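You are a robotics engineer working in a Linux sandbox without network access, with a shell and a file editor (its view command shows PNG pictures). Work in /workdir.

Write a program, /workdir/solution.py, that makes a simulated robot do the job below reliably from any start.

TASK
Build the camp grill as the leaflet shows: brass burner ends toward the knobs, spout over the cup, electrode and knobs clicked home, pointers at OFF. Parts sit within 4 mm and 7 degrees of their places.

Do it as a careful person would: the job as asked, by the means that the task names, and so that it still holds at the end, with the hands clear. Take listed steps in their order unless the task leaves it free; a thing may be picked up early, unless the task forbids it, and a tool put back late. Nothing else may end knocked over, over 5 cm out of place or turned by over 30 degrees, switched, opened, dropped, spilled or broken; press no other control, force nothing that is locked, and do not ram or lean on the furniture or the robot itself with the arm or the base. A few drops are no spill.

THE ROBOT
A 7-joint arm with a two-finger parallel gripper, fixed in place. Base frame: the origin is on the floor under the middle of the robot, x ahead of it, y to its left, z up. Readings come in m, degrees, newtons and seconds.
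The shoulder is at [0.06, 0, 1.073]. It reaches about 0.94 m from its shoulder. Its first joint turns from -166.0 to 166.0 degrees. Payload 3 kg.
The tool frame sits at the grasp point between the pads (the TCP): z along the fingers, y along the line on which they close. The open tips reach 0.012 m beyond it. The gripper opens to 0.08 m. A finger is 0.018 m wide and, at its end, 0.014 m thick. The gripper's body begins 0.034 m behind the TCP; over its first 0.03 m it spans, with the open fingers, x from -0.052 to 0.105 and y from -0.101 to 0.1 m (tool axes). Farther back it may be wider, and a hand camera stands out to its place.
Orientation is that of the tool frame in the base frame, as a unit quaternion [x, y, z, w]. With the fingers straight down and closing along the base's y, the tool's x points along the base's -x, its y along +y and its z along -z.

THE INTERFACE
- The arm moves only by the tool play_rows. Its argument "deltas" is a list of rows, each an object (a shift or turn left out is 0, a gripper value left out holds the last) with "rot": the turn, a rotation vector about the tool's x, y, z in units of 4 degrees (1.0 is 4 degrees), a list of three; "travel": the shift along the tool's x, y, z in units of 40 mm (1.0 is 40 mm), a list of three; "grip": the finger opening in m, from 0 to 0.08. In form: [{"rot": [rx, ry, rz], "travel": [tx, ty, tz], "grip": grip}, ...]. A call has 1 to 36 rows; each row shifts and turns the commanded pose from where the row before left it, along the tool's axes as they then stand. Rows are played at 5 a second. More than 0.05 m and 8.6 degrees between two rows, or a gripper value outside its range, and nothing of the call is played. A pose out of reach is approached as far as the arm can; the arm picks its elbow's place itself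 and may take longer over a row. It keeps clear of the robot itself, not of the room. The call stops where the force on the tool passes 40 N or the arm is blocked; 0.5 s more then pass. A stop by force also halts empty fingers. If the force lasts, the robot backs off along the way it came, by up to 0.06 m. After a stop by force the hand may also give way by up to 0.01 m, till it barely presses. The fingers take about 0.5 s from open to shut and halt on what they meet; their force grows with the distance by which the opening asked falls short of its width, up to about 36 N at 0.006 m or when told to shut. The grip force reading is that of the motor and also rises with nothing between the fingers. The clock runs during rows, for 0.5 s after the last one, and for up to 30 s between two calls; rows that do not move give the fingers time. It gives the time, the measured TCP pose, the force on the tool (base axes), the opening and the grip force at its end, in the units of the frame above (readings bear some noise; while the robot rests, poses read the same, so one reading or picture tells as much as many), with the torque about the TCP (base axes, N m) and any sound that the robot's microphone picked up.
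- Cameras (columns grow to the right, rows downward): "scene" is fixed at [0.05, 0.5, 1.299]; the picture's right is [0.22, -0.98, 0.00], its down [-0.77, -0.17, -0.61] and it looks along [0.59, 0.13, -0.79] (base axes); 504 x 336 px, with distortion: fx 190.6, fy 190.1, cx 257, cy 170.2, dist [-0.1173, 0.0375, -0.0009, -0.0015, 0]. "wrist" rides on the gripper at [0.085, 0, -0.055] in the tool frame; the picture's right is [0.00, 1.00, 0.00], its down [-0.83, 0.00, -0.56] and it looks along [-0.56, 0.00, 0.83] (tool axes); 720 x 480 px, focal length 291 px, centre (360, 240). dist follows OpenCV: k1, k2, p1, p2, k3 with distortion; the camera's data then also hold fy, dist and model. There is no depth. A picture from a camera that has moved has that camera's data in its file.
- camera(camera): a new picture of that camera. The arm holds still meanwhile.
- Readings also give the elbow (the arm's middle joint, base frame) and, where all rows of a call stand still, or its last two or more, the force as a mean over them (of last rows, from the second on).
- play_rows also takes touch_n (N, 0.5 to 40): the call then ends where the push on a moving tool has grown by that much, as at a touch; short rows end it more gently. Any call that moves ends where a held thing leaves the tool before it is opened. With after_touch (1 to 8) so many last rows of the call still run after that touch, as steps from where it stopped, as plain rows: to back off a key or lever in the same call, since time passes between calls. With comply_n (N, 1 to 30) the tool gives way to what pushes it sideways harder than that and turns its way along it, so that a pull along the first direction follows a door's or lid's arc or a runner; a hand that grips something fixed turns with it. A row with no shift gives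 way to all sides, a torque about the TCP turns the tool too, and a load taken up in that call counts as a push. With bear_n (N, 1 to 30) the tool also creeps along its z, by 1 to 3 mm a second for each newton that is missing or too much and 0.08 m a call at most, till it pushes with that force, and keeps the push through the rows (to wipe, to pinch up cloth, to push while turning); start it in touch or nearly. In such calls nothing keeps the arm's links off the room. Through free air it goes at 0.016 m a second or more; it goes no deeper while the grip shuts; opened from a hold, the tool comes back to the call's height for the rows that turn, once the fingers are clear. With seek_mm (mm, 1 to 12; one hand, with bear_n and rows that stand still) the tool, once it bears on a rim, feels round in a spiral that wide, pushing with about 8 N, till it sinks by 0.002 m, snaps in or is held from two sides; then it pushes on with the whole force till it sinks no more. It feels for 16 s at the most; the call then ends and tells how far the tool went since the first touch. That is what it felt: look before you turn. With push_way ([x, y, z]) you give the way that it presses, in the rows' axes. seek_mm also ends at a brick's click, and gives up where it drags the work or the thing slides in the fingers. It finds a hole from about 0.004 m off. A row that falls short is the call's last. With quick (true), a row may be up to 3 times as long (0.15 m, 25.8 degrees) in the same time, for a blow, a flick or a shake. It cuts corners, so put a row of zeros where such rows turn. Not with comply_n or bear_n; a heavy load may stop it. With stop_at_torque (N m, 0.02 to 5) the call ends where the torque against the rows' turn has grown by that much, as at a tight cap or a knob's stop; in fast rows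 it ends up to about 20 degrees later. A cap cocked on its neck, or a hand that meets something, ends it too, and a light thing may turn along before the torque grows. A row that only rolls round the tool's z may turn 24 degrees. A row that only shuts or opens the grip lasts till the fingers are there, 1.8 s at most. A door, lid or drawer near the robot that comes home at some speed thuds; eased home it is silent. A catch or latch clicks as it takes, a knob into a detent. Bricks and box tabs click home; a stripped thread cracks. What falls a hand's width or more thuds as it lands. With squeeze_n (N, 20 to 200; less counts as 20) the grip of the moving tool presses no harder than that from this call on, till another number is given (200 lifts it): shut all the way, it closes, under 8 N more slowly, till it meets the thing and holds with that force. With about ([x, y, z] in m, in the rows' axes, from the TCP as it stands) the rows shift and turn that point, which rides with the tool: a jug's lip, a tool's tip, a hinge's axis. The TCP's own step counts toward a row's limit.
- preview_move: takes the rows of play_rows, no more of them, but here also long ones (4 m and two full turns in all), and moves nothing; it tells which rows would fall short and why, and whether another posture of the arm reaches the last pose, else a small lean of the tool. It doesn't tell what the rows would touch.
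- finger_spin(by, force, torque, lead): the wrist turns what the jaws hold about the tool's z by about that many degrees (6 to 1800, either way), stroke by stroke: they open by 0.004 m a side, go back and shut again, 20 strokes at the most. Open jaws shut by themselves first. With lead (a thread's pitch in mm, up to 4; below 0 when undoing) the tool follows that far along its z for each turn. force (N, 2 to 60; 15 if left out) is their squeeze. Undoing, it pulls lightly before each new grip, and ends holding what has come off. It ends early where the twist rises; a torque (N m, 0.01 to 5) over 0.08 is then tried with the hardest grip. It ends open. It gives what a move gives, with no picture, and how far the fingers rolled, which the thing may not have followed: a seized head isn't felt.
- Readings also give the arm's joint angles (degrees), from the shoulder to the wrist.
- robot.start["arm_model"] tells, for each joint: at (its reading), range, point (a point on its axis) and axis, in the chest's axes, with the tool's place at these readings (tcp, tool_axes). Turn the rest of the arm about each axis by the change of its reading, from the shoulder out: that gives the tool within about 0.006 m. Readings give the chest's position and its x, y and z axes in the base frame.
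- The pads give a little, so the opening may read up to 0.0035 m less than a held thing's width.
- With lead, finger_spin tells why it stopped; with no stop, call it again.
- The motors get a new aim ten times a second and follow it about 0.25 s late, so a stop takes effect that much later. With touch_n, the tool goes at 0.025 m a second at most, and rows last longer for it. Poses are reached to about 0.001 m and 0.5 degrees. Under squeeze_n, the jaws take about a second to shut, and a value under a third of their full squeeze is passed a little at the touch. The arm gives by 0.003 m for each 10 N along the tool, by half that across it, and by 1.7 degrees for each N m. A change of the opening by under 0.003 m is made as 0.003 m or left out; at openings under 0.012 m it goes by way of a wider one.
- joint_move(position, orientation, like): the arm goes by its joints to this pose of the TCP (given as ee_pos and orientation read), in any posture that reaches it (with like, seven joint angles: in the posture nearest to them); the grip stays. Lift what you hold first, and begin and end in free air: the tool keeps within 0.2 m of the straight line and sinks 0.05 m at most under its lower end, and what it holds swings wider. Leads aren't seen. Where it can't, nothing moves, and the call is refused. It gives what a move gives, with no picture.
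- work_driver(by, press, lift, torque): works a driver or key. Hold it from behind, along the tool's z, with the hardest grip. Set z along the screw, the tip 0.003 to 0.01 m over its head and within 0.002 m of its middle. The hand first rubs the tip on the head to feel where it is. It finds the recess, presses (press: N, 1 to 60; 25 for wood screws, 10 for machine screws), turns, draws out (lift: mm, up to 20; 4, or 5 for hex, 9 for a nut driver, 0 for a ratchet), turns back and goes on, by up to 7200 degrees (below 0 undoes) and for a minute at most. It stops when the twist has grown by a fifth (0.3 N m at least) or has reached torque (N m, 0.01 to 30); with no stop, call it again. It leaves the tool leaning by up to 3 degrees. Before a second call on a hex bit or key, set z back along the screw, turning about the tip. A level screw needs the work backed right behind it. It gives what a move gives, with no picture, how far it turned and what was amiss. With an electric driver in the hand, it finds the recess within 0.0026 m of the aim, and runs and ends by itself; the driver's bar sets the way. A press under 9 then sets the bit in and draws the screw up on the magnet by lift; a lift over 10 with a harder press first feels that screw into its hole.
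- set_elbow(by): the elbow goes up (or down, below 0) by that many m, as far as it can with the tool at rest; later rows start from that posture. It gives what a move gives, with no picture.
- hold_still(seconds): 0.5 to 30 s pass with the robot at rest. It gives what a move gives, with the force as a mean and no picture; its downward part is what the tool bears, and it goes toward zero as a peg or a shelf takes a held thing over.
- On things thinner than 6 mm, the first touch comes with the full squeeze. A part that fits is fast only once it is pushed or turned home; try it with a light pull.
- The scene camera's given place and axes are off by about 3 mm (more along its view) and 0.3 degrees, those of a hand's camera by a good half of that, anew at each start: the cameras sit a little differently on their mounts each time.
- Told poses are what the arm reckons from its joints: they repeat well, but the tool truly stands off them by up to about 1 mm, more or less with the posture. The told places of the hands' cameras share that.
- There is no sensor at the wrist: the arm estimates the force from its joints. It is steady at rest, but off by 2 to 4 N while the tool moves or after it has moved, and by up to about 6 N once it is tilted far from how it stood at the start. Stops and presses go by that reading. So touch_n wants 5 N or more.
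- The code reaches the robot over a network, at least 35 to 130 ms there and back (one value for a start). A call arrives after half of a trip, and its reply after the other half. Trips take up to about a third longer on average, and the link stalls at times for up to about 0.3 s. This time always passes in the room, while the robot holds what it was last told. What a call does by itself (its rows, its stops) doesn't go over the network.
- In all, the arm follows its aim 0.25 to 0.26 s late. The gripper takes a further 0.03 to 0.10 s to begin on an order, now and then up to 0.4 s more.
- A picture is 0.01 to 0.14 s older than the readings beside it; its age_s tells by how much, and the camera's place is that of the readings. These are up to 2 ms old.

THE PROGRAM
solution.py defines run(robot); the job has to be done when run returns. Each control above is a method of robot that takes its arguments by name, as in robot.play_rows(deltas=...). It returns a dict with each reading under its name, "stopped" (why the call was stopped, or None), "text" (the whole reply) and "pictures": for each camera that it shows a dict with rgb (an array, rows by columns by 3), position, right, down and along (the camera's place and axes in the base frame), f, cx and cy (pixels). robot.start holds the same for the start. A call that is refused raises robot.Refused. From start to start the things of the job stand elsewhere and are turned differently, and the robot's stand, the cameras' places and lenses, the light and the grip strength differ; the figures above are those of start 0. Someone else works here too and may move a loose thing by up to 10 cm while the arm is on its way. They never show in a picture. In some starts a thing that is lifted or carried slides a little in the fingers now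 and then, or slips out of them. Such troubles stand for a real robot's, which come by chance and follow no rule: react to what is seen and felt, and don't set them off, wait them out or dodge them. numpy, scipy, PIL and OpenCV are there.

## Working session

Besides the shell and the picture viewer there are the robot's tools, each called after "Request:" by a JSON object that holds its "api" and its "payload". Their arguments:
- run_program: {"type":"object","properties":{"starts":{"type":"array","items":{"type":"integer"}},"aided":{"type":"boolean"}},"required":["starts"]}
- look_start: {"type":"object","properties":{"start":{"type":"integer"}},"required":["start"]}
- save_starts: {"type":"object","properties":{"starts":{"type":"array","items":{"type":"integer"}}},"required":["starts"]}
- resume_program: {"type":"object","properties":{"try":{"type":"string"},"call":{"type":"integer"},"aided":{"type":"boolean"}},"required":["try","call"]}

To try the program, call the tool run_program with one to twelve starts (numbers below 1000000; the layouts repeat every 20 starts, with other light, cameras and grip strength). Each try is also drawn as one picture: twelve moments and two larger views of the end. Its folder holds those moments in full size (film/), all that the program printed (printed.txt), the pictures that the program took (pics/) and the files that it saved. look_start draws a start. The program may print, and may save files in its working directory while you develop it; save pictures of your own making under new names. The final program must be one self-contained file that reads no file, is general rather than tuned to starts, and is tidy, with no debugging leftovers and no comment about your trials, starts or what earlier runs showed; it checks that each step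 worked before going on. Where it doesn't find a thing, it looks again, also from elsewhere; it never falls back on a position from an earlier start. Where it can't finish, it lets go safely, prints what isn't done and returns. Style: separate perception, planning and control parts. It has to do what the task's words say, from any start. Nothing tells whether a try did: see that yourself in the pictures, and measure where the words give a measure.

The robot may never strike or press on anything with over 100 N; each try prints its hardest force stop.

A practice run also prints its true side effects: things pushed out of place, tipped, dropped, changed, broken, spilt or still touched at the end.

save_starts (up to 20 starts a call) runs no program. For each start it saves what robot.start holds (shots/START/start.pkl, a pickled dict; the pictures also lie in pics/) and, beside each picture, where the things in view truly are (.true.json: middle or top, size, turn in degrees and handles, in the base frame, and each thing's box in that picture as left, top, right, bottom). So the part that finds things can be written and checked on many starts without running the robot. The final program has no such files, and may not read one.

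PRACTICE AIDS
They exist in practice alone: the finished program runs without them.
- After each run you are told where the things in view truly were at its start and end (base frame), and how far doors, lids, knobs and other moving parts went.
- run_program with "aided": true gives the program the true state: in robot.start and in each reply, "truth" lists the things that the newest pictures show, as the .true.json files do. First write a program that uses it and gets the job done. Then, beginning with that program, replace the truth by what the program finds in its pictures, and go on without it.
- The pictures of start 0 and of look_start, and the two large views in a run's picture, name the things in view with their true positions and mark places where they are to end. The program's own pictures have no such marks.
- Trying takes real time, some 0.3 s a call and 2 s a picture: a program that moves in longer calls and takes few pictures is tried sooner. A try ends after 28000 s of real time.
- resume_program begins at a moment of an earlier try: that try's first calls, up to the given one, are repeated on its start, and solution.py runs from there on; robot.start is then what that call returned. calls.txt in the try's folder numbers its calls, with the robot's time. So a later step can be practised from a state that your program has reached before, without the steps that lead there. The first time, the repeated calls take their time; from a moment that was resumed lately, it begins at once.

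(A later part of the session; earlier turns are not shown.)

```bash
cd /workdir; sed -n 95,244p src/20_models.py; cat dev/tr.sh; cat dev/trace.py | head -80
```

```text
    return shape


def tray_shape(width, guard_length, holder=False):
    """y points to the end where the wind guards stand."""
    shape = Shape(5)
    x, y = width / 2, 165
    shape.rectangle((-x, x), (-y, y), 14)
    shape.rectangle((3 - x, x - 3), (3 - y, y - 3), 14)
    shape.rectangle((3 - x, x - 3), (3 - y, y - 3), TRAY_FLOOR)
    shape.block((-x, x), (-y, y), (0, TRAY_FLOOR))
    for side in SIDES:
        shape.block((-x, x), (side * y, side * (y - 3)), (0, 14))
        shape.block((side * x, side * (x - 3)), (-y, y), (0, 14))
    shape.paint("tan", (3 - x, x - 3), (-140, -70, 0, 70, 140), (14,))
    shape.paint("tan", (-90, -30, 30, 90), (3 - y, y - 3), (14,))
    for (x, y), end, side in product(GUARD_CLIPS[guard_length], SIDES, SIDES):
        middle = x + end * (guard_length / 2 - 18)
        shape.block((middle - 6, middle + 6), (y + 2.2 * side, y + 5 * side), (TRAY_FLOOR, 22))
    if holder:
        for x, y, _ in ring_points((19.5, -135, 0), UP, 6.2, 8)[0]:
            shape.block((x - 1.5, x + 1.5), (y - 1.5, y + 1.5), (TRAY_FLOOR, 15))
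    return shape


def leaflet_shape():
    """The sheet leans back along y; two dark drawings lie near its lower edge."""
    shape = Shape(12)
    sheet = shift(0, -96.5, 5.5) @ turn(x=54.3)
    corners = apply(sheet, [(-210, 0, 0), (210, 0, 0), (210, 322, 0), (-210, 322, 0)])
    shape.loop(*corners)
    shape.spacing = 3
    shape.loop(*apply(sheet, [(62, 25, 0), (148, 25, 0), (148, 73, 0), (62, 73, 0)]))
    shape.solid([*corners, (-210, 97, 0), (210, 97, 0)])
    shape.paints.append(("dark", apply(sheet, grid_of((-120, -100, 75, 95, 115), (55,), (0,)))))
    shape.paints.append(("red", apply(sheet, [(-135, 34, 0), (-100, 24, 0), (-85, 20, 0), (-72, 17, 0)])))
    shape.paints.append(("white", apply(sheet, grid_of((-185, -30, 30, 185), (25, 55), (0,)))))
    return shape


def electrode_shape():
    """The thick pin points down."""
    shape = Shape(1.5)
    shape.rod((0, 0, 0), (0, 0, 9.5), 2.4)
    shape.rod((0, 0, 9.5), (0, 0, 36), 6.5)
    shape.rod((0, 0, 36), (0, 0, 44), 1.0)
    shape.circle((0, 0, 0.2), 2.3)
    shape.circle((0, 0, 9.6), 6.3)
    shape.circle((0, 0, 36.3), 6.3)
    shape.paints.append(("white", np.vstack([ring_points((0, 0, z), UP, 6.5, 12)[0] for z in (15, 23, 31)])))
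    shape.paint("white", (-3, 3), (-3, 3), (37,))
    return shape


def burner_shape():
    """The brass end points along x."""
    shape = Shape(4)
    shape.solid([(x + end * inset, side * (10 - inset), z) for x, end in ((-100, 1), (74.8, -1)) for side in SIDES
                 for inset, z in ((0, 0), (0, 13.5), (2, 16))])
    for height in (0.8, 15.2):
        shape.rectangle((-98.8, 74), (-8.8, 8.8), height)
    shape.spacing = 2
    shape.rod((75, 0, 8), (99.7, 0, 8), 7.4)
    shape.circle((99.7, 0, 8), 7.3, (1, 0, 0))
    for x, y in grid_of(61.7 - 7.015 * np.arange(23), (-4, 4)):
        shape.circle((x, y, 16), 1.25, fine=True)
    shape.paints.append(("brass", np.vstack([ring_points((x, 0, 8), (1, 0, 0), 7.4, 8)[0] for x in (81, 87, 93)])))
    shape.paint("steel", (-85, -45, -5, 35, 65), (0,), (16,))
    return shape


def shield_shape():
    """A sheet bent to a roof with two lips."""
    shape = Shape(4)
    outer = [(-20, 0), (-20, 10), (0, 19), (20, 10), (20, 0)]
    inner = [(-18.4, 0), (-18.4, 9), (0, 17.3), (18.4, 9), (18.4, 0)]
    for k in range(4):
        shape.solid([(x, y, z) for x in (-115.5, 115.5) for y, z in outer[k:k + 2] + inner[k:k + 2]])
    for y, z in outer + inner[::2]:
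        shape.line((-115.5, y, z), (115.5, y, z))
    shape.spacing = 2
    for end, profile in product(SIDES, (outer, inner)):
        shape.line(*[(115.5 * end, y, z) for y, z in profile])
    shape.paint("dark", np.linspace(-108, 108, 9), (-13, 13), (11.2, 13.5))
    return shape


def cup_shape():
    shape = Shape(2)
    shape.solid([*grid_of((-25, 25), (-19.6, 19.6), (0, 35.8)), *grid_of((-27.6, 27.6), (-17, 17), (0, 35.8))])
    for side in SIDES:
        for x, y in ((27.7, 19.7), (26.4, 18.4)):
            shape.line((-23, y * side, 35.8), (23, y * side, 35.8))
            shape.line((x * side, -15, 35.8), (x * side, 15, 35.8))
        shape.line((-22, 19.5 * side, 0.5), (22, 19.5 * side, 0.5))
        shape.line((27.5 * side, -14, 0.5), (27.5 * side, 14, 0.5))
    shape.paint("steel", (-18, 0, 18), (-10, 10), (35.8,))
    return shape


def knob_shape():
    """The orange pointer lies along -x."""
    shape = Shape(1.5)
    shape.rod((0, 0, 1.7), (0, 0, 14.3), 16.6)
    shape.rod((0, 0, 0), (0, 0, 18.2), 15.4, outline=False)
    for height, radius in ((0.2, 5.3), (0.2, 15.6), (1.7, 16.65), (13.8, 16.7), (18.1, 15.85)):
        shape.circle((0, 0, height), radius)
    shape.block((-15.2, 15.2), (-5.3, 5.3), (18, 28.1))
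    shape.rectangle((-15.3, 15.3), (-5.5, 5.5), 28.2)
    shape.rectangle((-15.2, -1.8), (-2.05, 2.05), 29.4)
    for x, y in grid_of((-14.8, 14.8), (-4.9, 4.9)):
        shape.rod((x, y, 18.5), (x, y, 27.5), 0.5)
    shape.paint("orange", (-13, -9, -5), (0,), (29.4,))
    shape.paint("dark", (3, 8, 13), (0,), (29,))
    shape.paint("dark", (-7, 0, 7), (-11, 11), (0, 18.4))
    shape.paint("dark", (-9, 0, 9), (-5.3, 5.3), (23,))
    shape.paints.append(("dark", ring_points((0, 0, 8), UP, 16.6, 12)[0]))
    return shape


def plate_shape():
    """The spout points along -y; the origin is level with the ends of the four pins."""
    shape = Shape(4)
    shape.block((-117.7, 117.7), (-87.8, 87.8), (9, 12.7))
    shape.block((-12, 12), (-104, -87), (9, 12.5))
    shape.block((-117.7, 117.7), (84.4, 87.8), (12, 30))
    shape.line((-12, -88, 12.5), (-12, -104, 12.5), (12, -104, 12.5), (12, -88, 12.5))
    for side in SIDES:
        shape.block((114.4 * side, 117.7 * side), (-87.8, 87.8), (12, 30))
        shape.block((12 * side, 117.7 * side), (-87.8, -84.4), (12, 30))
        for x, y, z in ((117.7, 87.8, 30), (114.4, 84.4, 30), (114.4, 84.4, 12.7), (117.7, 87.8, 9)):
            shape.line((0, y, z), (x * side, y, z), (x * side, -y, z), (12 * side, -y, z))
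    for x, y in POSTS:
        shape.rod((x, y, 0), (x, y, 9), 3, outline=False)
    shape.paint("dark", (-100, -35, 35, 100), (-70, 0, 70), (13,))
    shape.paint("dark", (-6, 6), (-100, -95), (13,))
    return shape


def guard_shape(length):
    shape = Shape(3)
    half = length / 2
    profile = [(-half, 0), (-half, 52), (16 - half, 68), (half - 16, 68), (half, 52), (half, 0)]
    shape.solid([(x, y, z) for y in (-1.4, 1.4) for x, z in profile])
    for side in SIDES:
        shape.loop(*[(x, 1.35 * side, z) for x, z in profile])
    shape.spacing = 0.08        # seen edge-on, only the corners tell where it is along its length
    for x, z in profile[1:-1]:
        shape.line((x, -0.8, z), (x, 0.8, z))
    return shape
#!/bin/bash
# tr.sh RUN FROM TO : condensed trace
awk -F'[][|]' -v a=$2 -v b=$3 '$2>=a && $2<=b' /workdir/runs/$1*/trace.txt | grep -v "${4:-refit\|\] q \|sink [0-9]\|hold 0.[789]}" | sed 's/stopped in row.*/STOP/; s/array//g; s/  */ /g' | cut -c1-${W:-210} | awk '{k=substr($0,index($0," "))} k!=p{print} {p=k}'
import traceback
_LOG=[]
def _say(*a):
    _LOG.append(f'[{len(_S.calls)}|v{len(_S.views)-1}] '+' '.join(str(x) for x in a))
np.set_printoptions(precision=1,suppress=True,linewidth=200)
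def _wrap(cls,name,after=None,before=None):
    f=getattr(cls,name)
    def g(self,*a,**k):
        b=before(self,*a,**k) if before else None
        r=f(self,*a,**k)
        if after: after(self,r,b,*a,**k)
        return r
    setattr(cls,name,g)
_wrap(World,'refit',before=lambda s,t,*a,**k:t.pose.copy(),after=lambda s,r,b,t,*a,**k:_say('refit',t.kind.name,'%.2f'%t.support,to_twist(inverse(b)@t.pose),'z%.1f'%t.pose[2,3]))
def _look_after(s,r,b):
    _S.views[-1]['world']=[(t.kind.name,t.pose.copy(),t.seat) for t in s.world.things]
    if s.load:
        _S.views[-1]['load']=(s.load.kind.name,s.hold.copy(),b)
        _say('hold','%.2f'%s.load.support,to_twist(s.hold@inverse(b)),'o%.1f'%s.arm.opening,'F',s.arm.force)
_wrap(Scout,'look',before=lambda s:None if s.hold is None else s.hold.copy(),after=_look_after)
_wrap(Handler,'sink',after=lambda s,r,b,goal,h,*a,**k:_say('sink',h[-1],'err',(s.arm.pose-goal)[:3,3],rotation_vector(inverse(goal)@s.arm.pose),'F',s.arm.force,str(s.arm.stopped)[:30]))
_wrap(Handler,'swing',after=lambda s,r,b,p,o:s.scout.grip.tilt and _say('swing',o,s.scout.grip.tilt,to_twist(inverse(p)@s.arm.pose@s.scout.hold),'o%.1f'%s.arm.opening,'F',s.arm.force,str(s.arm.stopped)[:30]))
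_wrap(Handler,'guide',after=lambda s,r,b,p,*a:len(p)==5 and _say('guide',to_twist(inverse(p[-1])@s.arm.pose@s.scout.hold),'F',s.arm.force,str(s.arm.stopped)[:30]))
_wrap(Planner,'best_plan',after=lambda s,r,b,t,*a:len(a)<2 and _say('plan',t.kind.name,r and ('%.1f o%.1f w%.1f'%(r.cost,r.opening,r.grip.width),r.grip.tool[:3,3],'h%.0f'%heading_of(t.pose@r.grip.tool),'p%.0f'%(180-tilt_of(t.pose@r.grip.tool)),r.way and len(r.way),r.place and (r.place.host.kind.name,r.place.seat,round(tilt_of(r.place.pose))))))
_wrap(Planner,'hindrance',after=lambda s,r,b,t:_say('hindrance',r and r.kind.name))
_wrap(Arm,'take_usual_posture',after=lambda s,r,b:_say('unwound',s.joints.round(),s.stopped))
_wrap(Handler,'close_on',after=lambda s,r,b,t,p:_say('closed o%.1f'%s.arm.opening,'F',s.arm.force))
_wrap(Handler,'lower',after=lambda s,r,b,g,*a:_say('lower',r,'short %.1f'%(s.arm.pose[2,3]-g[2,3]),'clicks',s.arm.clicks))
_wrap(Scout,'travel',after=lambda s,r,b,*a:abs(s.arm.joints[2])>25 and _say('q',s.arm.joints.round().astype(int)))
def _truth(kind=None): return [(t['centre'],t['yaw'],t['tilt']) for t in _S.truth or [] if t['name'].split()[-1] in kind.name+' tube'*(kind is BURNER)]
_wrap(World,'strays',after=lambda s,r,b,k,*a:_say('stray',k.name,[('%.2f'%q,apply(p,k.shape.middle),'%.0f %.0f'%(yaw_of(p),tilt_of(p))) for q,p in r[:3]],'TRUE',_truth(k)))
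_wrap(World,'find_moved',after=lambda s,r,b,t,*a:_say('moved',t.kind.name,r,t.pose[:3,3]))
_wrap(Job,'recover',before=lambda s,t:_say('RECOVER',t,s.scout.load and s.scout.load.kind.name,s.arm.pose[:3,3],s.arm.stopped))
def _inst(s,r,b,t,*a):
    if t.seat is not None: _say('seat',t.kind.name,apply(inverse(s.world.seat_pose(t.kind,t.seat)),t.middle)-t.kind.shape.middle)
_wrap(Job,'move',after=_inst)
MOST_TROUBLES=6
_print=print
def print(*a):
    _say('>>',*a)
_run=run
def run(robot):
    global _S
    _S=Spy(robot); t0=time.process_time()
    try: _run(_S)
    except Exception: _say(traceback.format_exc()); _print(traceback.format_exc()[-300:])
    finally:
        _print(' | '.join(l.split('>> ')[1].replace('let go on purpose:','DROP').replace('set down on the way','down').replace('is not where it should be','amiss').replace("can't be gripped where it lies",'NOGRIP').replace('the ','').replace('wind guard','') for l in _LOG if '>> ' in l and 'in place' not in l)[:900])
        _say('cpu %.0f'%(time.process_time()-t0)); open('trace.txt','w').write('\n'.join(_LOG)+'\n'); _S.save()
```

```bash
cd /workdir; grep -n "long wind guard\|guide\|lower" runs/029_start118/trace.txt | cut -c1-200 | head -50; sed -n 1,94p src/20_models.py
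```

```text
22:[73|v14] lower True short -0.5 clicks 1
42:[109|v20] lower True short 0.2 clicks 1
64:[150|v27] lower True short 0.6 clicks 1
84:[186|v33] lower True short -0.2 clicks 1
117:[245|v43] lower True short -0.4 clicks 1
138:[282|v49] lower True short 0.4 clicks 1
159:[320|v55] lower True short 0.2 clicks 2
179:[356|v61] lower True short 0.5 clicks 3
211:[405|v70] plan long wind guard ('0.4 o16.8 w2.8', array([ 0.,  0., 61.]), 'h135', 'p12', None, ('firebox', 0, 0))
212:[410|v71] refit long wind guard 0.82 [ 0.1 -0.4  0.3  0.   0.  -0. ] z744.3
213:[410|v71] plan long wind guard ('0.4 o16.8 w2.8', array([ 0.,  0., 61.]), 'h135', 'p12', None, ('firebox', 0, 0))
214:[414|v72] refit long wind guard 0.77 [-0.  -0.1  0.3  0.1  0.   0.1] z744.7
215:[414|v72] plan long wind guard ('0.4 o16.8 w2.8', array([ 0.,  0., 61.]), 'h135', 'p12', None, ('firebox', 0, 0))
225:[433|v75] guide [ 0.6  0.4  1.4  0.2 -0.5 -0.1] F [ 1.8 -0.8  5.5] None
227:[434|v75] lower False short 9.4 clicks 3
233:[446|v77] guide [ 0.2  0.7  1.8 -0.1 -0.2  0.1] F [ 1.8 -0.6  3.7] None
235:[447|v77] lower False short 9.3 clicks 3
241:[459|v79] guide [ 0.2 -0.4  1.7 -0.3 -0.2  0.1] F [-1.4  3.9  5.5] None
243:[461|v79] lower True short 0.4 clicks 3
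245:[466|v80] refit long wind guard 0.66 [17.7 -7.9 -0.1 -0.  -0.   0.2] z800.7
246:[466|v80] >> the long wind guard is not where it should be
247:[466|v80] RECOVER the long wind guard is not where it should be None [544.7 193.3 918.5] None
257:[482|v83] refit long wind guard 0.40 [ 0.7  0.4  0.6 -0.   0.  -0.2] z801.2
259:[490|v85] refit long wind guard 0.39 [-0.8 -0.3  0.3  0.  -0.  -0.9] z801.8
260:[490|v85] plan long wind guard ('0.1 o16.8 w2.8', array([ 0.,  0., 61.]), 'h37', 'p12', None, ('firebox', 0, 0))
261:[494|v86] refit long wind guard 0.45 [ -4.7 -13.8   0.1  -0.    0.   -0.1] z801.9
262:[494|v86] plan long wind guard ('0.1 o16.8 w2.8', array([ 0.,  0., 61.]), 'h37', 'p12', None, ('firebox', 0, 0))
263:[498|v87] refit long wind guard 0.43 [-5.6  7.5 -5.1  4.8  3.4  1.2] z796.8
264:[498|v87] plan long wind guard ('0.8 o16.8 w2.8', array([ 0.,  0., 61.]), 'h38', 'p6', None, ('firebox', 0, 0))
265:[502|v88] refit long wind guard 0.35 [0. 0. 0. 0. 0. 0.] z796.8
266:[502|v88] >> the long wind guard is not where it should be
267:[502|v88] RECOVER the long wind guard is not where it should be None [525.3 207.7 892.4] None
277:[518|v91] refit long wind guard 0.45 [  5.7   2.6 -15.4   0.1  -3.1   0.1] z781.3
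278:[518|v91] plan long wind guard ('1.3 o16.8 w2.8', array([ 0.,  0., 61.]), 'h-142', 'p5', None, ('firebox', 0, 0))
279:[522|v92] refit long wind guard 0.38 [-4.2  0.3 -0.1 -0.  -0.  -0.1] z781.3
280:[522|v92] plan long wind guard ('0.8 o16.8 w2.8', array([ 0.,  0., 61.]), 'h38', 'p5', None, ('firebox', 0, 0))
281:[526|v93] refit long wind guard 0.68 [ 1.2 -2.3 -7.  -1.5 -1.2  0.2] z774.1
282:[526|v93] plan long wind guard ('4.8 o86.0 w72.0', array([24.3, 26. , 44.2]), 'h37', 'p28', None, ('firebox', 0, 0))
283:[530|v94] refit long wind guard 0.80 [ 2.5  0.  -0.5 -0.   0.  -0. ] z773.7
284:[530|v94] plan long wind guard ('4.8 o86.0 w72.0', array([24.3, 26. , 44.2]), 'h37', 'p28', None, ('firebox', 0, 0))
287:[534|v94] >> the fingers met something beside the long wind guard
288:[534|v94] RECOVER the fingers met something beside the long wind guard None [527.6 164.  823.8] stopped in row 6: the force on the tool changed by as much as was asked; the commanded pose now lies
301:[558|v99] plan long wind guard ('18.4 o17.1 w3.1', array([-30.5,   0.5,  73.7]), 'h38', 'p15', None, ('cooking plate', None, 48))
303:[558|v99] plan long wind guard ('18.4 o17.1 w3.1', array([-30.5,   0.5,  73.7]), 'h38', 'p15', None, ('cooking plate', None, 48))
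304:[562|v100] refit long wind guard 0.49 [ 0.8  0.6 11.7  0.   0.3 -0.8] z785.4
305:[562|v100] plan long wind guard ('0.4 o16.8 w2.8', array([ 0.,  0., 61.]), 'h37', 'p12', None, ('firebox', 0, 0))
306:[566|v101] refit long wind guard 0.51 [-0.6  0.5 -0.5  0.   0.   0.1] z784.9
307:[566|v101] plan long wind guard ('0.4 o16.8 w2.8', array([ 0.,  0., 61.]), 'h37', 'p12', None, ('firebox', 0, 0))
310:[569|v101] >> the fingers met something beside the long wind guard
311:[569|v101] RECOVER the fingers met something beside the long wind guard None [528.9 202.4 867.8] stopped in row 2: the force on the tool changed by as much as was asked; the commanded pose now lie
# ----------------------------------------------------------------------------
# Models: each thing has its origin in the middle of its underside
# ----------------------------------------------------------------------------

TABLE_TOP = 740.0
TRAY_FLOOR = 4.0
SIDES = (-1, 1)
POSTS = [(95 * end, 78 * side) for end in SIDES for side in SIDES]
POST_TOP = 82
FINGER_TIP = 12.0
GUARD_SEATS = {130: [planar(127.8 * end, 0, 60, 90) for end in SIDES], 190: [shift(0, 97.8, 60)]}     # by length
GUARD_CLIPS = {130: [(-20, 142), (20, 105)], 190: [(0, 142)]}


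def finger_shape(opening, margin=0.0):
    """Both fingers in the tool frame."""
    shape = Shape(1.5)
    xs, inner = (-9 - margin, 9 + margin), opening / 2
    for side in SIDES:
        shape.block(xs, (side * (inner - margin), side * (inner + 14.3 + margin)), (-6 - margin, FINGER_TIP))
        shape.solid([(x, side * (inner + y), z) for x in xs
                     for y, z in ((8 - margin, -6), (15.5 + margin, -6), (26.5 + margin, -22),
                                  (26.5 + margin, -45), (12 - 3 * margin, -45))])
    return shape


def hand_shape():
    """The gripper's body, the camera and the wrist in the tool frame."""
    shape = Shape(4)
    shape.solid([(x * half, y, z) for x in SIDES for y in (-102, 102) for half, z in ((22, -34), (32, -60), (32, -105))])
    shape.block((-53, -20), (-15, 15), (-100, -43))
    shape.block((64, 106), (-19, 19), (-90, -39))
    shape.block((20, 100), (-19, 19), (-110, -62))
    shape.rod((0, 0, -100), (0, 0, -250), 55)
    return shape


def channel_shape():
    """The guide for one end of a wind guard; the origin is at the guard's lower corner."""
    shape = Shape(1.2)
    shape.block((-11.3, 3.4), (-4.6, 4.6), (-5, 22))
    shape.line((-11, -4.6, 22), (3.4, -4.6, 22), (3.4, 4.6, 22), (-11, 4.6, 22))
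    shape.line((-11, -3.05, 22), (0.55, -3.05, 22), (0.55, 3.05, 22), (-11, 3.05, 22), fine=True)
    return shape


def firebox_shape():
    """x points to the knobs, y away from the cup holder."""
    shape = Shape(4)
    shape.rectangle((-119.9, 119.9), (-89.85, 89.85), 73.9)
    shape.rectangle((-117.1, 117.1), (-87.1, 87.1), 73.9)
    shape.rectangle((-117, 117), (-87, 87), 20.3)
    shape.line((120, -89.85, 59), (190, -89.85, 59), (190, 89.85, 59), (120, 89.85, 59))
    shape.rectangle((-32, 32), (-141.5, -94.5), 44.5)
    shape.block((-120, 120), (-90, 90), (16, 20))
    shape.block((120, 190), (-90, 90), (16, 59))
    shape.block((-32, 32), (-141.5, -94.5), (25, 29))
    shape.paint("dark", (145, 185), (-20, 0, 20), (59,))
    shape.paint("red", (-118.5, 118.5), (-60, -20, 20, 60), (74,))
    shape.paint("red", (-60, -20, 20, 60), (-88.5, 88.5), (74,))
    shape.paint("red", (-70, -50, 50, 70), (-90, 90), (45,))
    shape.paint("red", (-120,), (-30, 0, 30), (45,))
    shape.rod((0, 0, 20), (0, 0, 32), 7.4)
    shape.spacing = 2
    shape.circle((0, 0, 31.8), 7.35)
    shape.circle((0, 0, 31.8), 3.45)
    for x, y in POSTS:
        shape.circle((x, y, 81.8), 8)
        shape.circle((x, y, 81.8), 4.4)
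    shape.spacing = 4
    for x, y in POSTS:
        shape.rod((x, y, 20), (x, y, POST_TOP), 8)
    for side in SIDES:
        shape.block((-120, 120), (87 * side, 90 * side), (20, 74))
        shape.block((117 * side, 120 * side), (-90, 90), (20, 74))
        shape.block((29 * side, 32 * side), (-141.5, -94.5), (29, 44))
        shape.block((-32, 32), (-118 + 21 * side, -118 + 23.5 * side), (29, 44))
        shape.block((161.3, 168.7), (42 * side, 48 * side), (59, 74.5))
        shape.rectangle((161.8, 168.2), (42.5 * side, 47.5 * side), 75)
        for end in SIDES:
            shape.block((101.3 * end, 117 * end), (22.5 * side, 67.5 * side), (20, 52))
            shape.line((101.4 * end, 22.5 * side, 51.8), (101.4 * end, 67.5 * side, 51.8))
            shape.line((116.8 * end, 26 * side, 52), (116.8 * end, 64 * side, 52))
            for y in (45 + 20.5 * end, 45 + 22.5 * end):
                shape.block((104.5 * side, 117 * side), (y - 1, y + 1), (52, 61))
                shape.block((104.5 * side, 117 * side), (-y - 1, -y + 1), (52, 61))
        for x in (-75, 55):
            shape.block((x - 5, x + 5), (32 * side, 58 * side), (20, 28.5))
            for end in SIDES:
                shape.line((x + 4.7 * end, 34 * side, 28.4), (x + 4.7 * end, 56 * side, 28.4))
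                shape.block((x - 5, x + 5), (45 * side + 11 * end, 45 * side + 13.5 * end), (28, 39))
    for length, seats in GUARD_SEATS.items():
        for seat, angle in product(seats, (0, 180)):
            shape.attach(channel_shape(), seat @ turn(z=angle) @ shift(length / 2), True)
```

```bash
cd /workdir; sed -n 216,246p runs/029_start118/trace.txt | cut -c1-190; grep -h "guide" runs/029_*/trace.txt | awk '{$1="";print}' | cut -c1-90 | head -40
```

```text
[417|v72] sink 6 err [0.1 0.7 6.5] [-0.3  0.1  0.1] F [ 0.4 -1.4  0.3] None
[419|v72] sink 0 err [ 0.3 -0.8 -1.2] [ 0.1 -0.1  0.1] F [1.  0.3 0.3] None
[421|v72] closed o2.2 F [ 1.9 -0.6  0.3]
[424|v73] hold 0.85 [ 0.3  0.1  0.1 -0.  -0.2 -0.2] o2.2 F [ 1.5 -0.8 -2.8]
[428|v74] hold 0.80 [-0.1 -0.1  0.2 -0.  -0.   0.1] o2.2 F [ 0.7  0.6 -1.1]
[428|v74] refit firebox 0.72 [ 0.   0.1  0.2 -0.   0.   0. ] z740.2
[430|v74] sink 32 err [ 0.2  0.5 32. ] [-0.1 -0.2  0.1] F [ 1.5 -0.2 -0.7] None
[432|v75] hold 0.81 [-1.9 -0.   1.9 -0.1 -1.5  0.1] o2.2 F [ 1.6 -0.5 -0.6]
[432|v75] refit firebox 0.54 [-0.2 -0.2  0.1  0.   0.  -0. ] z740.3
[433|v75] guide [ 0.6  0.4  1.4  0.2 -0.5 -0.1] F [ 1.8 -0.8  5.5] None
[434|v75] sink -5 err [ 0.1 -0.1  9.4] [0.2 0.2 0.1] F [ 1.1 -0.1  2.5] stopped in row 4: the force on
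[434|v75] lower False short 9.4 clicks 3
[439|v76] hold 0.81 [-0.6 -0.  -0.3  0.   5.9 -0. ] o2.2 F [ 0.9  0.  -2.3]
[439|v76] refit firebox 0.73 [-0.   0.1  0.2 -0.   0.   0. ] z740.5
[443|v76] sink 32 err [-0.1  0.2 31.6] [ 0.2 -0.1 -0.3] F [ 0.9 -0.4  0.6] None
[445|v77] hold 0.91 [-0.  -0.   0.2  0.   0.1  0. ] o2.2 F [ 0.4 -0.8  0.3]
[445|v77] refit firebox 0.61 [ 0.1 -0.1  0.   0.  -0.  -0. ] z740.5
[446|v77] guide [ 0.2  0.7  1.8 -0.1 -0.2  0.1] F [ 1.8 -0.6  3.7] None
[447|v77] sink -5 err [ 0.8 -0.6  9.3] [-0.1  0.4  0. ] F [-1.  -0.9  0.8] stopped in row 3: the force on
[447|v77] lower False short 9.3 clicks 3
[452|v78] hold 0.55 [-0.9  0.  -4.3  0.1  1.3 -0. ] o2.2 F [ 0.3 -0.6 -1.8]
[452|v78] refit firebox 0.71 [-0.   0.1  0.1  0.   0.   0. ] z740.5
[456|v78] sink 32 err [ 0.5  0.4 32.7] [-0.1  0.   0.1] F [1.6 0.6 0. ] None
[458|v79] hold 0.63 [ 0.1 -0.   0.2  0.   0.3 -0. ] o2.2 F [1.6 0.6 0.2]
[458|v79] refit firebox 0.53 [ 0.2 -0.2 -0.1  0.  -0.  -0. ] z740.4
[459|v79] guide [ 0.2 -0.4  1.7 -0.3 -0.2  0.1] F [-1.4  3.9  5.5] None
[461|v79] sink -5 err [0.2 1.2 0.4] [0.2 0.1 0. ] F [0.2 2.  0.7] stopped in row 6: the force on
[461|v79] lower True short 0.4 clicks 3
[466|v80] refit firebox 0.67 [-0.1  0.2  0.1  0.   0.   0. ] z740.5
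[466|v80] refit long wind guard 0.66 [17.7 -7.9 -0.1 -0.  -0.   0.2] z800.7
[466|v80] >> the long wind guard is not where it should be
 guide [-0. 0.3 -0.6 -0.1 0.2 0.1] F [-0.6 0.8 -0.8] None
 guide [-0. -0.2 0.1 0.2 0.1 -0. ] F [ 1.3 -0.6 -0.5] None
 guide [ 0.9 -0.8 -0.3 -0.2 0.2 -0.1] F [ 0.3 -0.6 0.8] None
 guide [-0. 0. 0. 0.3 0.1 -0. ] F [-0.6 0.3 -0.9] None
 guide [ 0.8 -0.2 0.1 -0.1 -0.1 -0. ] F [-0.9 -0.1 0. ] None
 guide [ 0.7 -0. 0.4 0. 0.1 -0.4] F [-2.4 -1.1 -1.5] None
 guide [-0.2 -0.9 0. -0.2 0.2 -0.3] F [ 0.3 2.8 -0.6] None
 guide [ 1.1 0.1 -0. -0. -0.2 0.1] F [-0.2 1.1 -0.4] None
 guide [ 0.1 0.2 0.5 -0. 0. -0.1] F [-1.7 0.6 -1.1] None
 guide [-0.8 -0. -0.5 0. -0. 0.2] F [ 0.1 -0.2 -0.6] None
 guide [-0.1 0.2 -0.4 -0.3 -0. 0. ] F [ 0.4 -1.2 -1.1] None
 guide [ 2.6 0.3 11. 0.1 1.4 0.1] F [ 1.3 -1.5 -0.4] stopped in row 20: the force o
 guide [-1.2 -0.2 -0.9 0.2 0.4 0.2] F [ 0.4 -0.3 1. ] None
 guide [ 0.3 -0.1 0. 0. -0.1 0.2] F [1.8 0.4 1.5] None
 guide [-0.3 -0.5 -0.8 -0.1 0.3 -0.2] F [2.2 0.9 0.1] None
 guide [ 0. -0.3 -0.3 -0.3 -0.2 -0. ] F [-0.9 1.2 -0.2] None
 guide [ 0.4 -0.4 -0.4 -0.3 -0.1 -0. ] F [-1.3 2.9 0. ] None
 guide [ 0. 0.6 -1.1 0.1 -0.3 0. ] F [ 1.5 1.5 -0.5] None
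 guide [-0.5 -0.3 -0.2 -0.2 0.5 0.1] F [-0.3 1.2 -1. ] None
 guide [ 1. -0.2 0.2 0.1 -0.3 0. ] F [-0.2 -0.2 0.2] None
 guide [ 1. 0.2 -0.3 0.2 -0.2 -0.1] F [-0.6 -1.5 0. ] None
 guide [ 0. -0.2 -0.3 0.2 0.1 0. ] F [ 2.8 -1.4 1.9] None
 guide [-0.4 0.2 0.7 0.4 0.1 -0.1] F [-1.5 0.9 2.2] None
 guide [ 0.1 -0.3 0.5 0.1 -0.1 0.2] F [0.3 0.9 2.7] None
 guide [-0.7 -0.4 -0.1 -0.2 0.3 -0.1] F [ 1.5 -1.4 -0.3] None
 guide [ 0.2 0.6 -0.2 0.4 -0.2 -0.1] F [ 0.1 -2.5 -1. ] None
 guide [ 0. -0.5 -0. -0.3 0. 0.2] F [ 1.2 -1.6 -1.4] None
 guide [-0.2 0.1 -0.2 0.2 0.2 -0.2] F [ 1.3 1.2 -0.2] None
 guide [-0.1 -0.6 0.2 -0.2 -0. -0.1] F [-1.2 1.3 0.3] None
 guide [ 0.2 0.3 -0.6 0.2 -0.1 0. ] F [-1.1 1.2 -0.5] None
 guide [-0. 0.2 -0. -0.1 0.1 0.1] F [-0.9 -0.8 -2.1] None
 guide [ 0.1 -0.1 -0.5 0.1 -0.1 0. ] F [ 0. 2.1 -0.1] None
 guide [ 1.4 -0.3 -0. 0. -0. -0. ] F [1.8 0.7 0.8] None
 guide [ 0.6 0.4 1.4 0.2 -0.5 -0.1] F [ 1.8 -0.8 5.5] None
 guide [ 0.2 0.7 1.8 -0.1 -0.2 0.1] F [ 1.8 -0.6 3.7] None
 guide [ 0.2 -0.4 1.7 -0.3 -0.2 0.1] F [-1.4 3.9 5.5] None
```

```bash
cd /workdir; grep -n "swing\|cooking plate" runs/029_start101/trace.txt | cut -c1-170 | head -30; grep -h "swing 0" runs/029_*/trace.txt | cut -c1-120
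```

```text
3:[46|v11] refit cooking plate 0.81 [ 0.3 -0.   0.2  0.1  0.  -0. ] z744.1
206:[396|v69] plan cooking plate ('0.9 o18.0 w4.0', array([ 20., -86.,  26.]), 'h135', 'p0', None, ('firebox', 0, 0))
207:[400|v70] refit cooking plate 0.81 [-0.  -0.3  0.3  0.1 -0.   0.1] z744.4
208:[400|v70] plan cooking plate ('0.9 o18.0 w4.0', array([ 20., -86.,  26.]), 'h135', 'p0', None, ('firebox', 0, 0))
209:[404|v71] refit cooking plate 0.75 [ 0.   0.1 -0.1  0.  -0.  -0. ] z744.2
210:[404|v71] plan cooking plate ('0.9 o18.0 w4.0', array([ 20., -86.,  26.]), 'h135', 'p0', None, ('firebox', 0, 0))
214:[412|v71] swing 1 40 [  0.4  16.6  60.2 -39.8   0.1  -0.2] o4.1 F [-0.6  0.1 -4.6] None
218:[422|v73] swing 0 40 [-2.3  1.2  9.6 -1.7  0.2  1.4] o4.4 F [-3.4  0.8 -3.9] stopped in row 18: the force o
219:[427|v74] refit cooking plate 0.57 [12.5  1.6  0.7  0.   0.   3.3] z814.1
220:[427|v74] >> the cooking plate is not where it should be
221:[427|v74] RECOVER the cooking plate is not where it should be None [394.4 329.  910.8] None
232:[443|v77] refit cooking plate 0.55 [-16.5  -0.9   1.8  -0.1  -0.   -0. ] z816.3
234:[451|v79] refit cooking plate 0.61 [-0.5 -0.1  0.  -0.  -0.  -0. ] z816.3
235:[451|v79] plan cooking plate ('0.2 o18.0 w4.0', array([ 0., 86., 26.]), 'h137', 'p0', None, ('firebox', 0, 0))
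236:[456|v80] refit cooking plate 0.54 [ 0.5  1.   1.9 -2.3  0.1 -0.2] z818.1
237:[456|v80] plan cooking plate ('0.3 o18.0 w4.0', array([ 0., 86., 26.]), 'h136', 'p2', None, ('firebox', 0, 0))
238:[461|v81] refit cooking plate 0.65 [ 0.5  0.   0.2 -0.   0.   0.1] z818.4
239:[461|v81] plan cooking plate ('0.3 o18.0 w4.0', array([ 0., 86., 26.]), 'h137', 'p2', None, ('firebox', 0, 0))
243:[469|v81] swing 1 -40 [  1.1 -17.4  60.6  40.   -0.1   0.1] o4.1 F [-0.1 -0.5 -4.2] None
249:[480|v83] swing 0 -40 [ 0.3  0.1  2.3  0.1 -0.1 -0.1] o3.9 F [ 1.1 -2.4 -2.4] None
251:[486|v84] refit cooking plate 0.65 [-1.7 -0.5 -0.1 -0.  -0.  -0.2] z813.6
262:[498|v87] refit cooking plate 0.80 [ 0.1  0.   0.1  0.1 -0.   0.1] z813.5
263:[498|v87] >> cooking plate in place
264:[498|v87] seat cooking plate [-1.1 -0.3  0.1]
312:[585|v102] refit cooking plate 0.68 [ 0.2  0.  -0.1  0.  -0.1  0. ] z813.5
342:[632|v111] refit cooking plate 0.75 [-0.1  0.1 -0.2  0.   0.   0. ] z813.3
[422|v73] swing 0 40 [-2.3  1.2  9.6 -1.7  0.2  1.4] o4.4 F [-3.4  0.8 -3.9] stopped in row 18: the force o
[480|v83] swing 0 -40 [ 0.3  0.1  2.3  0.1 -0.1 -0.1] o3.9 F [ 1.1 -2.4 -2.4] None
[382|v65] swing 0 28 [-0.3 -0.2  2.1  0.1 -0.   0.4] o3.9 F [-1.  -3.1 -5.5] None
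[398|v68] swing 0 40 [ 0.8  0.8  1.3  0.3 -0.2 -0. ] o3.9 F [ 0.5  2.2 -2.3] None
[674|v123] swing 0 40 [ 0.5  0.2  1.1 -0.  -0.   0. ] o4.0 F [ 0.7 -1.1 -4.9] None
[378|v65] swing 0 40 [-0.1 -0.4  1.9 -0.2  0.1  0.2] o4.0 F [ 3.6 -2.  -2.2] None
[551|v97] swing 0 -40 [ 0.4 -0.8  1.5 -0.4  0.1 -0. ] o3.8 F [-0.4  1.2 -4.9] None
[514|v89] swing 0 40 [ 0.5  0.3  1.6 -0.1 -0.2 -0.2] o3.9 F [-0.8 -0.1 -4.5] None
[453|v76] swing 0 40 [ 0.1  1.   2.2  0.2  0.  -0. ] o3.9 F [-0.9 -0.9 -2.3] None
[382|v65] swing 0 40 [-0.5  0.1  2.   0.1  0.2  0.2] o3.9 F [-0.1 -0.7 -3.8] None
[459|v81] swing 0 28 [-0.3 -0.1  1.6  0.1  0.3 -0.3] o3.9 F [ 0.9  1.4 -3.7] None
[380|v65] swing 0 40 [ 0.1 -0.8  2.4 -0.1 -0.1  0. ] o4.0 F [ 3.2  0.  -2.8] None
[387|v66] swing 0 40 [ 0.1 -0.4  1.8 -0.1 -0.1 -0.1] o4.0 F [ 1.4 -0.9 -4.5] None
```

```bash
cd /workdir; cat dev/data.py | head -60; cat dev/hb.py; cat dev/mv.py
```

```text
from logs import *; import tools
KD={'camp grill firebox':FIREBOX,'burner tube':BURNER,'flame shield':SHIELD,'long wind guard':LONG_GUARD,'short wind guard':SHORT_GUARD,'small grease cup':CUP,'small cooking plate':PLATE,'camp grill knob':KNOB,'white spark electrode':ELECTRODE,'camp grill leaflet':LEAFLET,'burner tray':BURNER_TRAY,'camp grill plate tray':PLATE_TRAY}
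SH={n:k.shape for n,k in KD.items()}
def tpose(t):
    n=t['name']; c=np.array(t['centre'])*1e3; z=t['foot_top_z'][0]*1e3
    p=planar(c[0],c[1],z,t['yaw'])
    if 'firebox' in n: return p@shift(-27,17.7,0)
    if 'cooking' in n: return p@shift(0,8,0)
    if 'electrode' in n and t['tilt']>45: return planar(c[0],c[1],z+6.5,t['yaw'])@turn(x=90)@shift(z=-22)
    return p
def truth_of(V):
    T={}
    for v in V:
        for t in v.truth: T[(t['name'],tuple(np.round(t['centre'],2)))]=t
    return [(t['name'],tpose(t)) for t in T.values()]
def surveys(cal=True):
    C=pickle.load(open('/workdir/tmp/cal.pkl','rb'))
    for d,(m,p) in C.items():
        V,L=load('/workdir/'+d+'/log.pkl')
        g=grid_of(np.arange(-200,950,15),np.arange(-200,950,15),[740]); r=np.hypot(g[:,0]-60,g[:,1]); az=np.degrees(np.arctan2(g[:,1],g[:,0]-60))
        V[0].lens.white=table_white(V[:6],g[(r>400)&(r<750)&(az>5)&(az<85)])
        if cal: V[0].lens.mount=m
        yield d[5:],V,truth_of(V)
def layout(s):
    T={}
    for k in (s,s+20,s+40):
        for f in glob.glob(f'/workdir/shots/{k}/pics/*.true.json'):
            J=json.load(open(f)); J=J if isinstance(J,list) else J.get('things',J)
            for t in J: T[(t['name'],tuple(np.round(t['centre'],2)))]=t
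    W=World(); W.things=[Thing(KD[t['name']],tpose(t)) for t in T.values() if t['name'] in KD]
    for k in (PLATE_TRAY,BURNER_TRAY):
        if W.one(k) and W.one(k).pose[:2,1]@W.one(k).pose[:2,3]<0: W.one(k).pose=W.one(k).pose@turn(z=180)
    return W
def layout_full(s):
    W=layout(s)
    def away(p): return p if p[:2,1]@p[:2,3]>0 else p@turn(z=180)
    if not W.one(PLATE_TRAY): W.things.append(Thing(PLATE_TRAY,away(W.one(LONG_GUARD).pose)@shift(0,-142,-4)))
    if not W.one(BURNER_TRAY):
        g=max((away(g.pose) for g in W.all(SHORT_GUARD)),key=lambda p:p[:2,1]@p[:2,3]); W.things.append(Thing(BURNER_TRAY,g@shift(20,-142,-4)))
    return W
# hb.py [kind word] : in-hand finding against the truth
from data import *
import multiprocessing as mp
KN={k.name:k for k in KD.values()}; S=[s for s in pickle.load(open('/workdir/tmp/holds.pkl','rb')) if len(sys.argv)<2 or any(w in s['kind'] for w in sys.argv[1:])]
def one(k):
    s=S[k]; kind=KN[s['kind']]; lens=Lens(); lens.mount=s['mount']; lens.white=s['white']; hold=s['first']; out=[]
    for d in s['views']:
        d['rgb']=cv2.imdecode(d['jpg'],1); v=View(d,d['tool'],d['opening'],lens); q,h=find_in_hand(v,kind.shape,hold); hold=h if q>.3 else hold
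        if d['t']:
            e=[(np.linalg.norm(apply(v.tool@h,kind.shape.middle)-np.array(d['t']['centre'])*1e3),abs(tilt_of(v.tool@h)-d['t']['tilt'])) for h in (hold,d['load'][1])]
            out.append((d['i'],q,*e[0],*e[1]))
    return s['run'],s['kind'],out
if __name__=='__main__':
    cv2.setNumThreads(1); A=[]
    with mp.Pool(2) as P:
        for run,kind,out in P.imap(one,range(len(S))):
            A+=[o[2:] for o in out]; bad=[o for o in out if max(o[2],o[4])>2 or max(o[3],o[5])>2.2]
            if bad: print(run[:3],run[9:],kind[:7],' '.join('v%d q%.2f %.1f/%.0f(%.1f/%.0f)'%o for o in bad[:4]),flush=True)
    A=np.array(A); print(len(A),np.minimum(A,4).mean(0).round(2),(A>2).sum(0))
# mv.py cols scale RUN:idx[:x0,y0,x1,y1] ... : overlays from several runs
from data import *
KN={k.name:k for k in KD.values()}; ims=[]; sc=float(sys.argv[2]); cache={}
def one(run,i):
    if run not in cache: cache.clear(); cache[run]=pickle.load(open(sorted(glob.glob(f"/workdir/runs/{run}*/log.pkl"))[0],'rb'))
    L=cache[run]; d=dict(L['views'][i]); lens=Lens(); lens.mount=L['views'][-1]['mount']; lens.white=L['views'][-1]['white']
    d['rgb']=cv2.imdecode(d['jpg'],1); return View(d,d['tool'],d['opening'],lens),d
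for a in sys.argv[3:]:
    p=a.split(':'); v,d=one(p[0],int(p[1])); crop=list(map(int,p[2].split(','))) if len(p)>2 else None
    s=sc*(720/(crop[2]-crop[0]) if crop else 1)
    im=np.clip(v.rgb*v.gain,0,255)[...,::-1]
    im=cv2.resize((255*(im/255.)**.75).astype(np.uint8),None,fx=s,fy=s,interpolation=cv2.INTER_CUBIC)
    items=[(KN[n].shape,p) for n,p,_ in d.get('world',[])]
    if 'load' in d: items.append((KN[d['load'][0]].shape,v.tool@d['load'][1]))
    for k,(shape,pose) in enumerate(items):
        pts,pix,n,_=visible_edges(v,shape,pose,items[:k]+items[k+1:])
        if not len(pts): continue
        off,st=nearest_edges(v,pix,n,2.5)
        for q,o,t in zip(pix,off,st): cv2.circle(im,tuple(np.round(((q+.5)*s-.5)*16).astype(int)),11,(0,255,0) if abs(o)<1 and t>3 else (0,0,255),-1,cv2.LINE_AA,4)
    im=im[::-1,::-1]
    if crop: im=im[int(crop[1]*s):int(crop[3]*s),int(crop[0]*s):int(crop[2]*s)]
    im=im.copy(); cv2.putText(im,p[0][-7:]+' '+p[1],(5,20),0,.6,(0,255,255),2); ims.append(im)
grid(ims,int(sys.argv[1]),'/workdir/tmp/a.png')
```

```bash
cd /workdir/dev; export OMP_NUM_THREADS=1; sed -n 210,219p ../runs/029_start101/trace.txt | cut -c1-170; python3 mv.py 2 0.9 029_start101:72 029_start101:73 029_start101:74 029_start101:82
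```

```text
[404|v71] plan cooking plate ('0.9 o18.0 w4.0', array([ 20., -86.,  26.]), 'h135', 'p0', None, ('firebox', 0, 0))
[407|v71] sink 6 err [0.3 0.1 6.2] [-0.1  0.2  0. ] F [1.4 0.3 0.4] None
[408|v71] sink -4 err [ 0.3 -0.2 -1.1] [ 0.2 -0.1  0. ] F [0.1 0.  0.5] stopped in row 7: the force on
[411|v71] closed o3.9 F [1.6 0.  1.3]
[412|v71] swing 1 40 [  0.4  16.6  60.2 -39.8   0.1  -0.2] o4.1 F [-0.6  0.1 -4.6] None
[415|v72] hold 0.75 [0. 0. 0. 0. 0. 0.] o4.1 F [-0.4  1.4 -5.5]
[419|v73] hold 0.75 [0. 0. 0. 0. 0. 0.] o4.1 F [-0.8 -0.2 -6.8]
[421|v73] sink 19 err [ 0.7 -0.6 19.4] [ 0.  -0.3 -0.1] F [-0.3 -0.1 -3.6] None
[422|v73] swing 0 40 [-2.3  1.2  9.6 -1.7  0.2  1.4] o4.4 F [-3.4  0.8 -3.9] stopped in row 18: the force o
[427|v74] refit cooking plate 0.57 [12.5  1.6  0.7  0.   0.   3.3] z814.1
```

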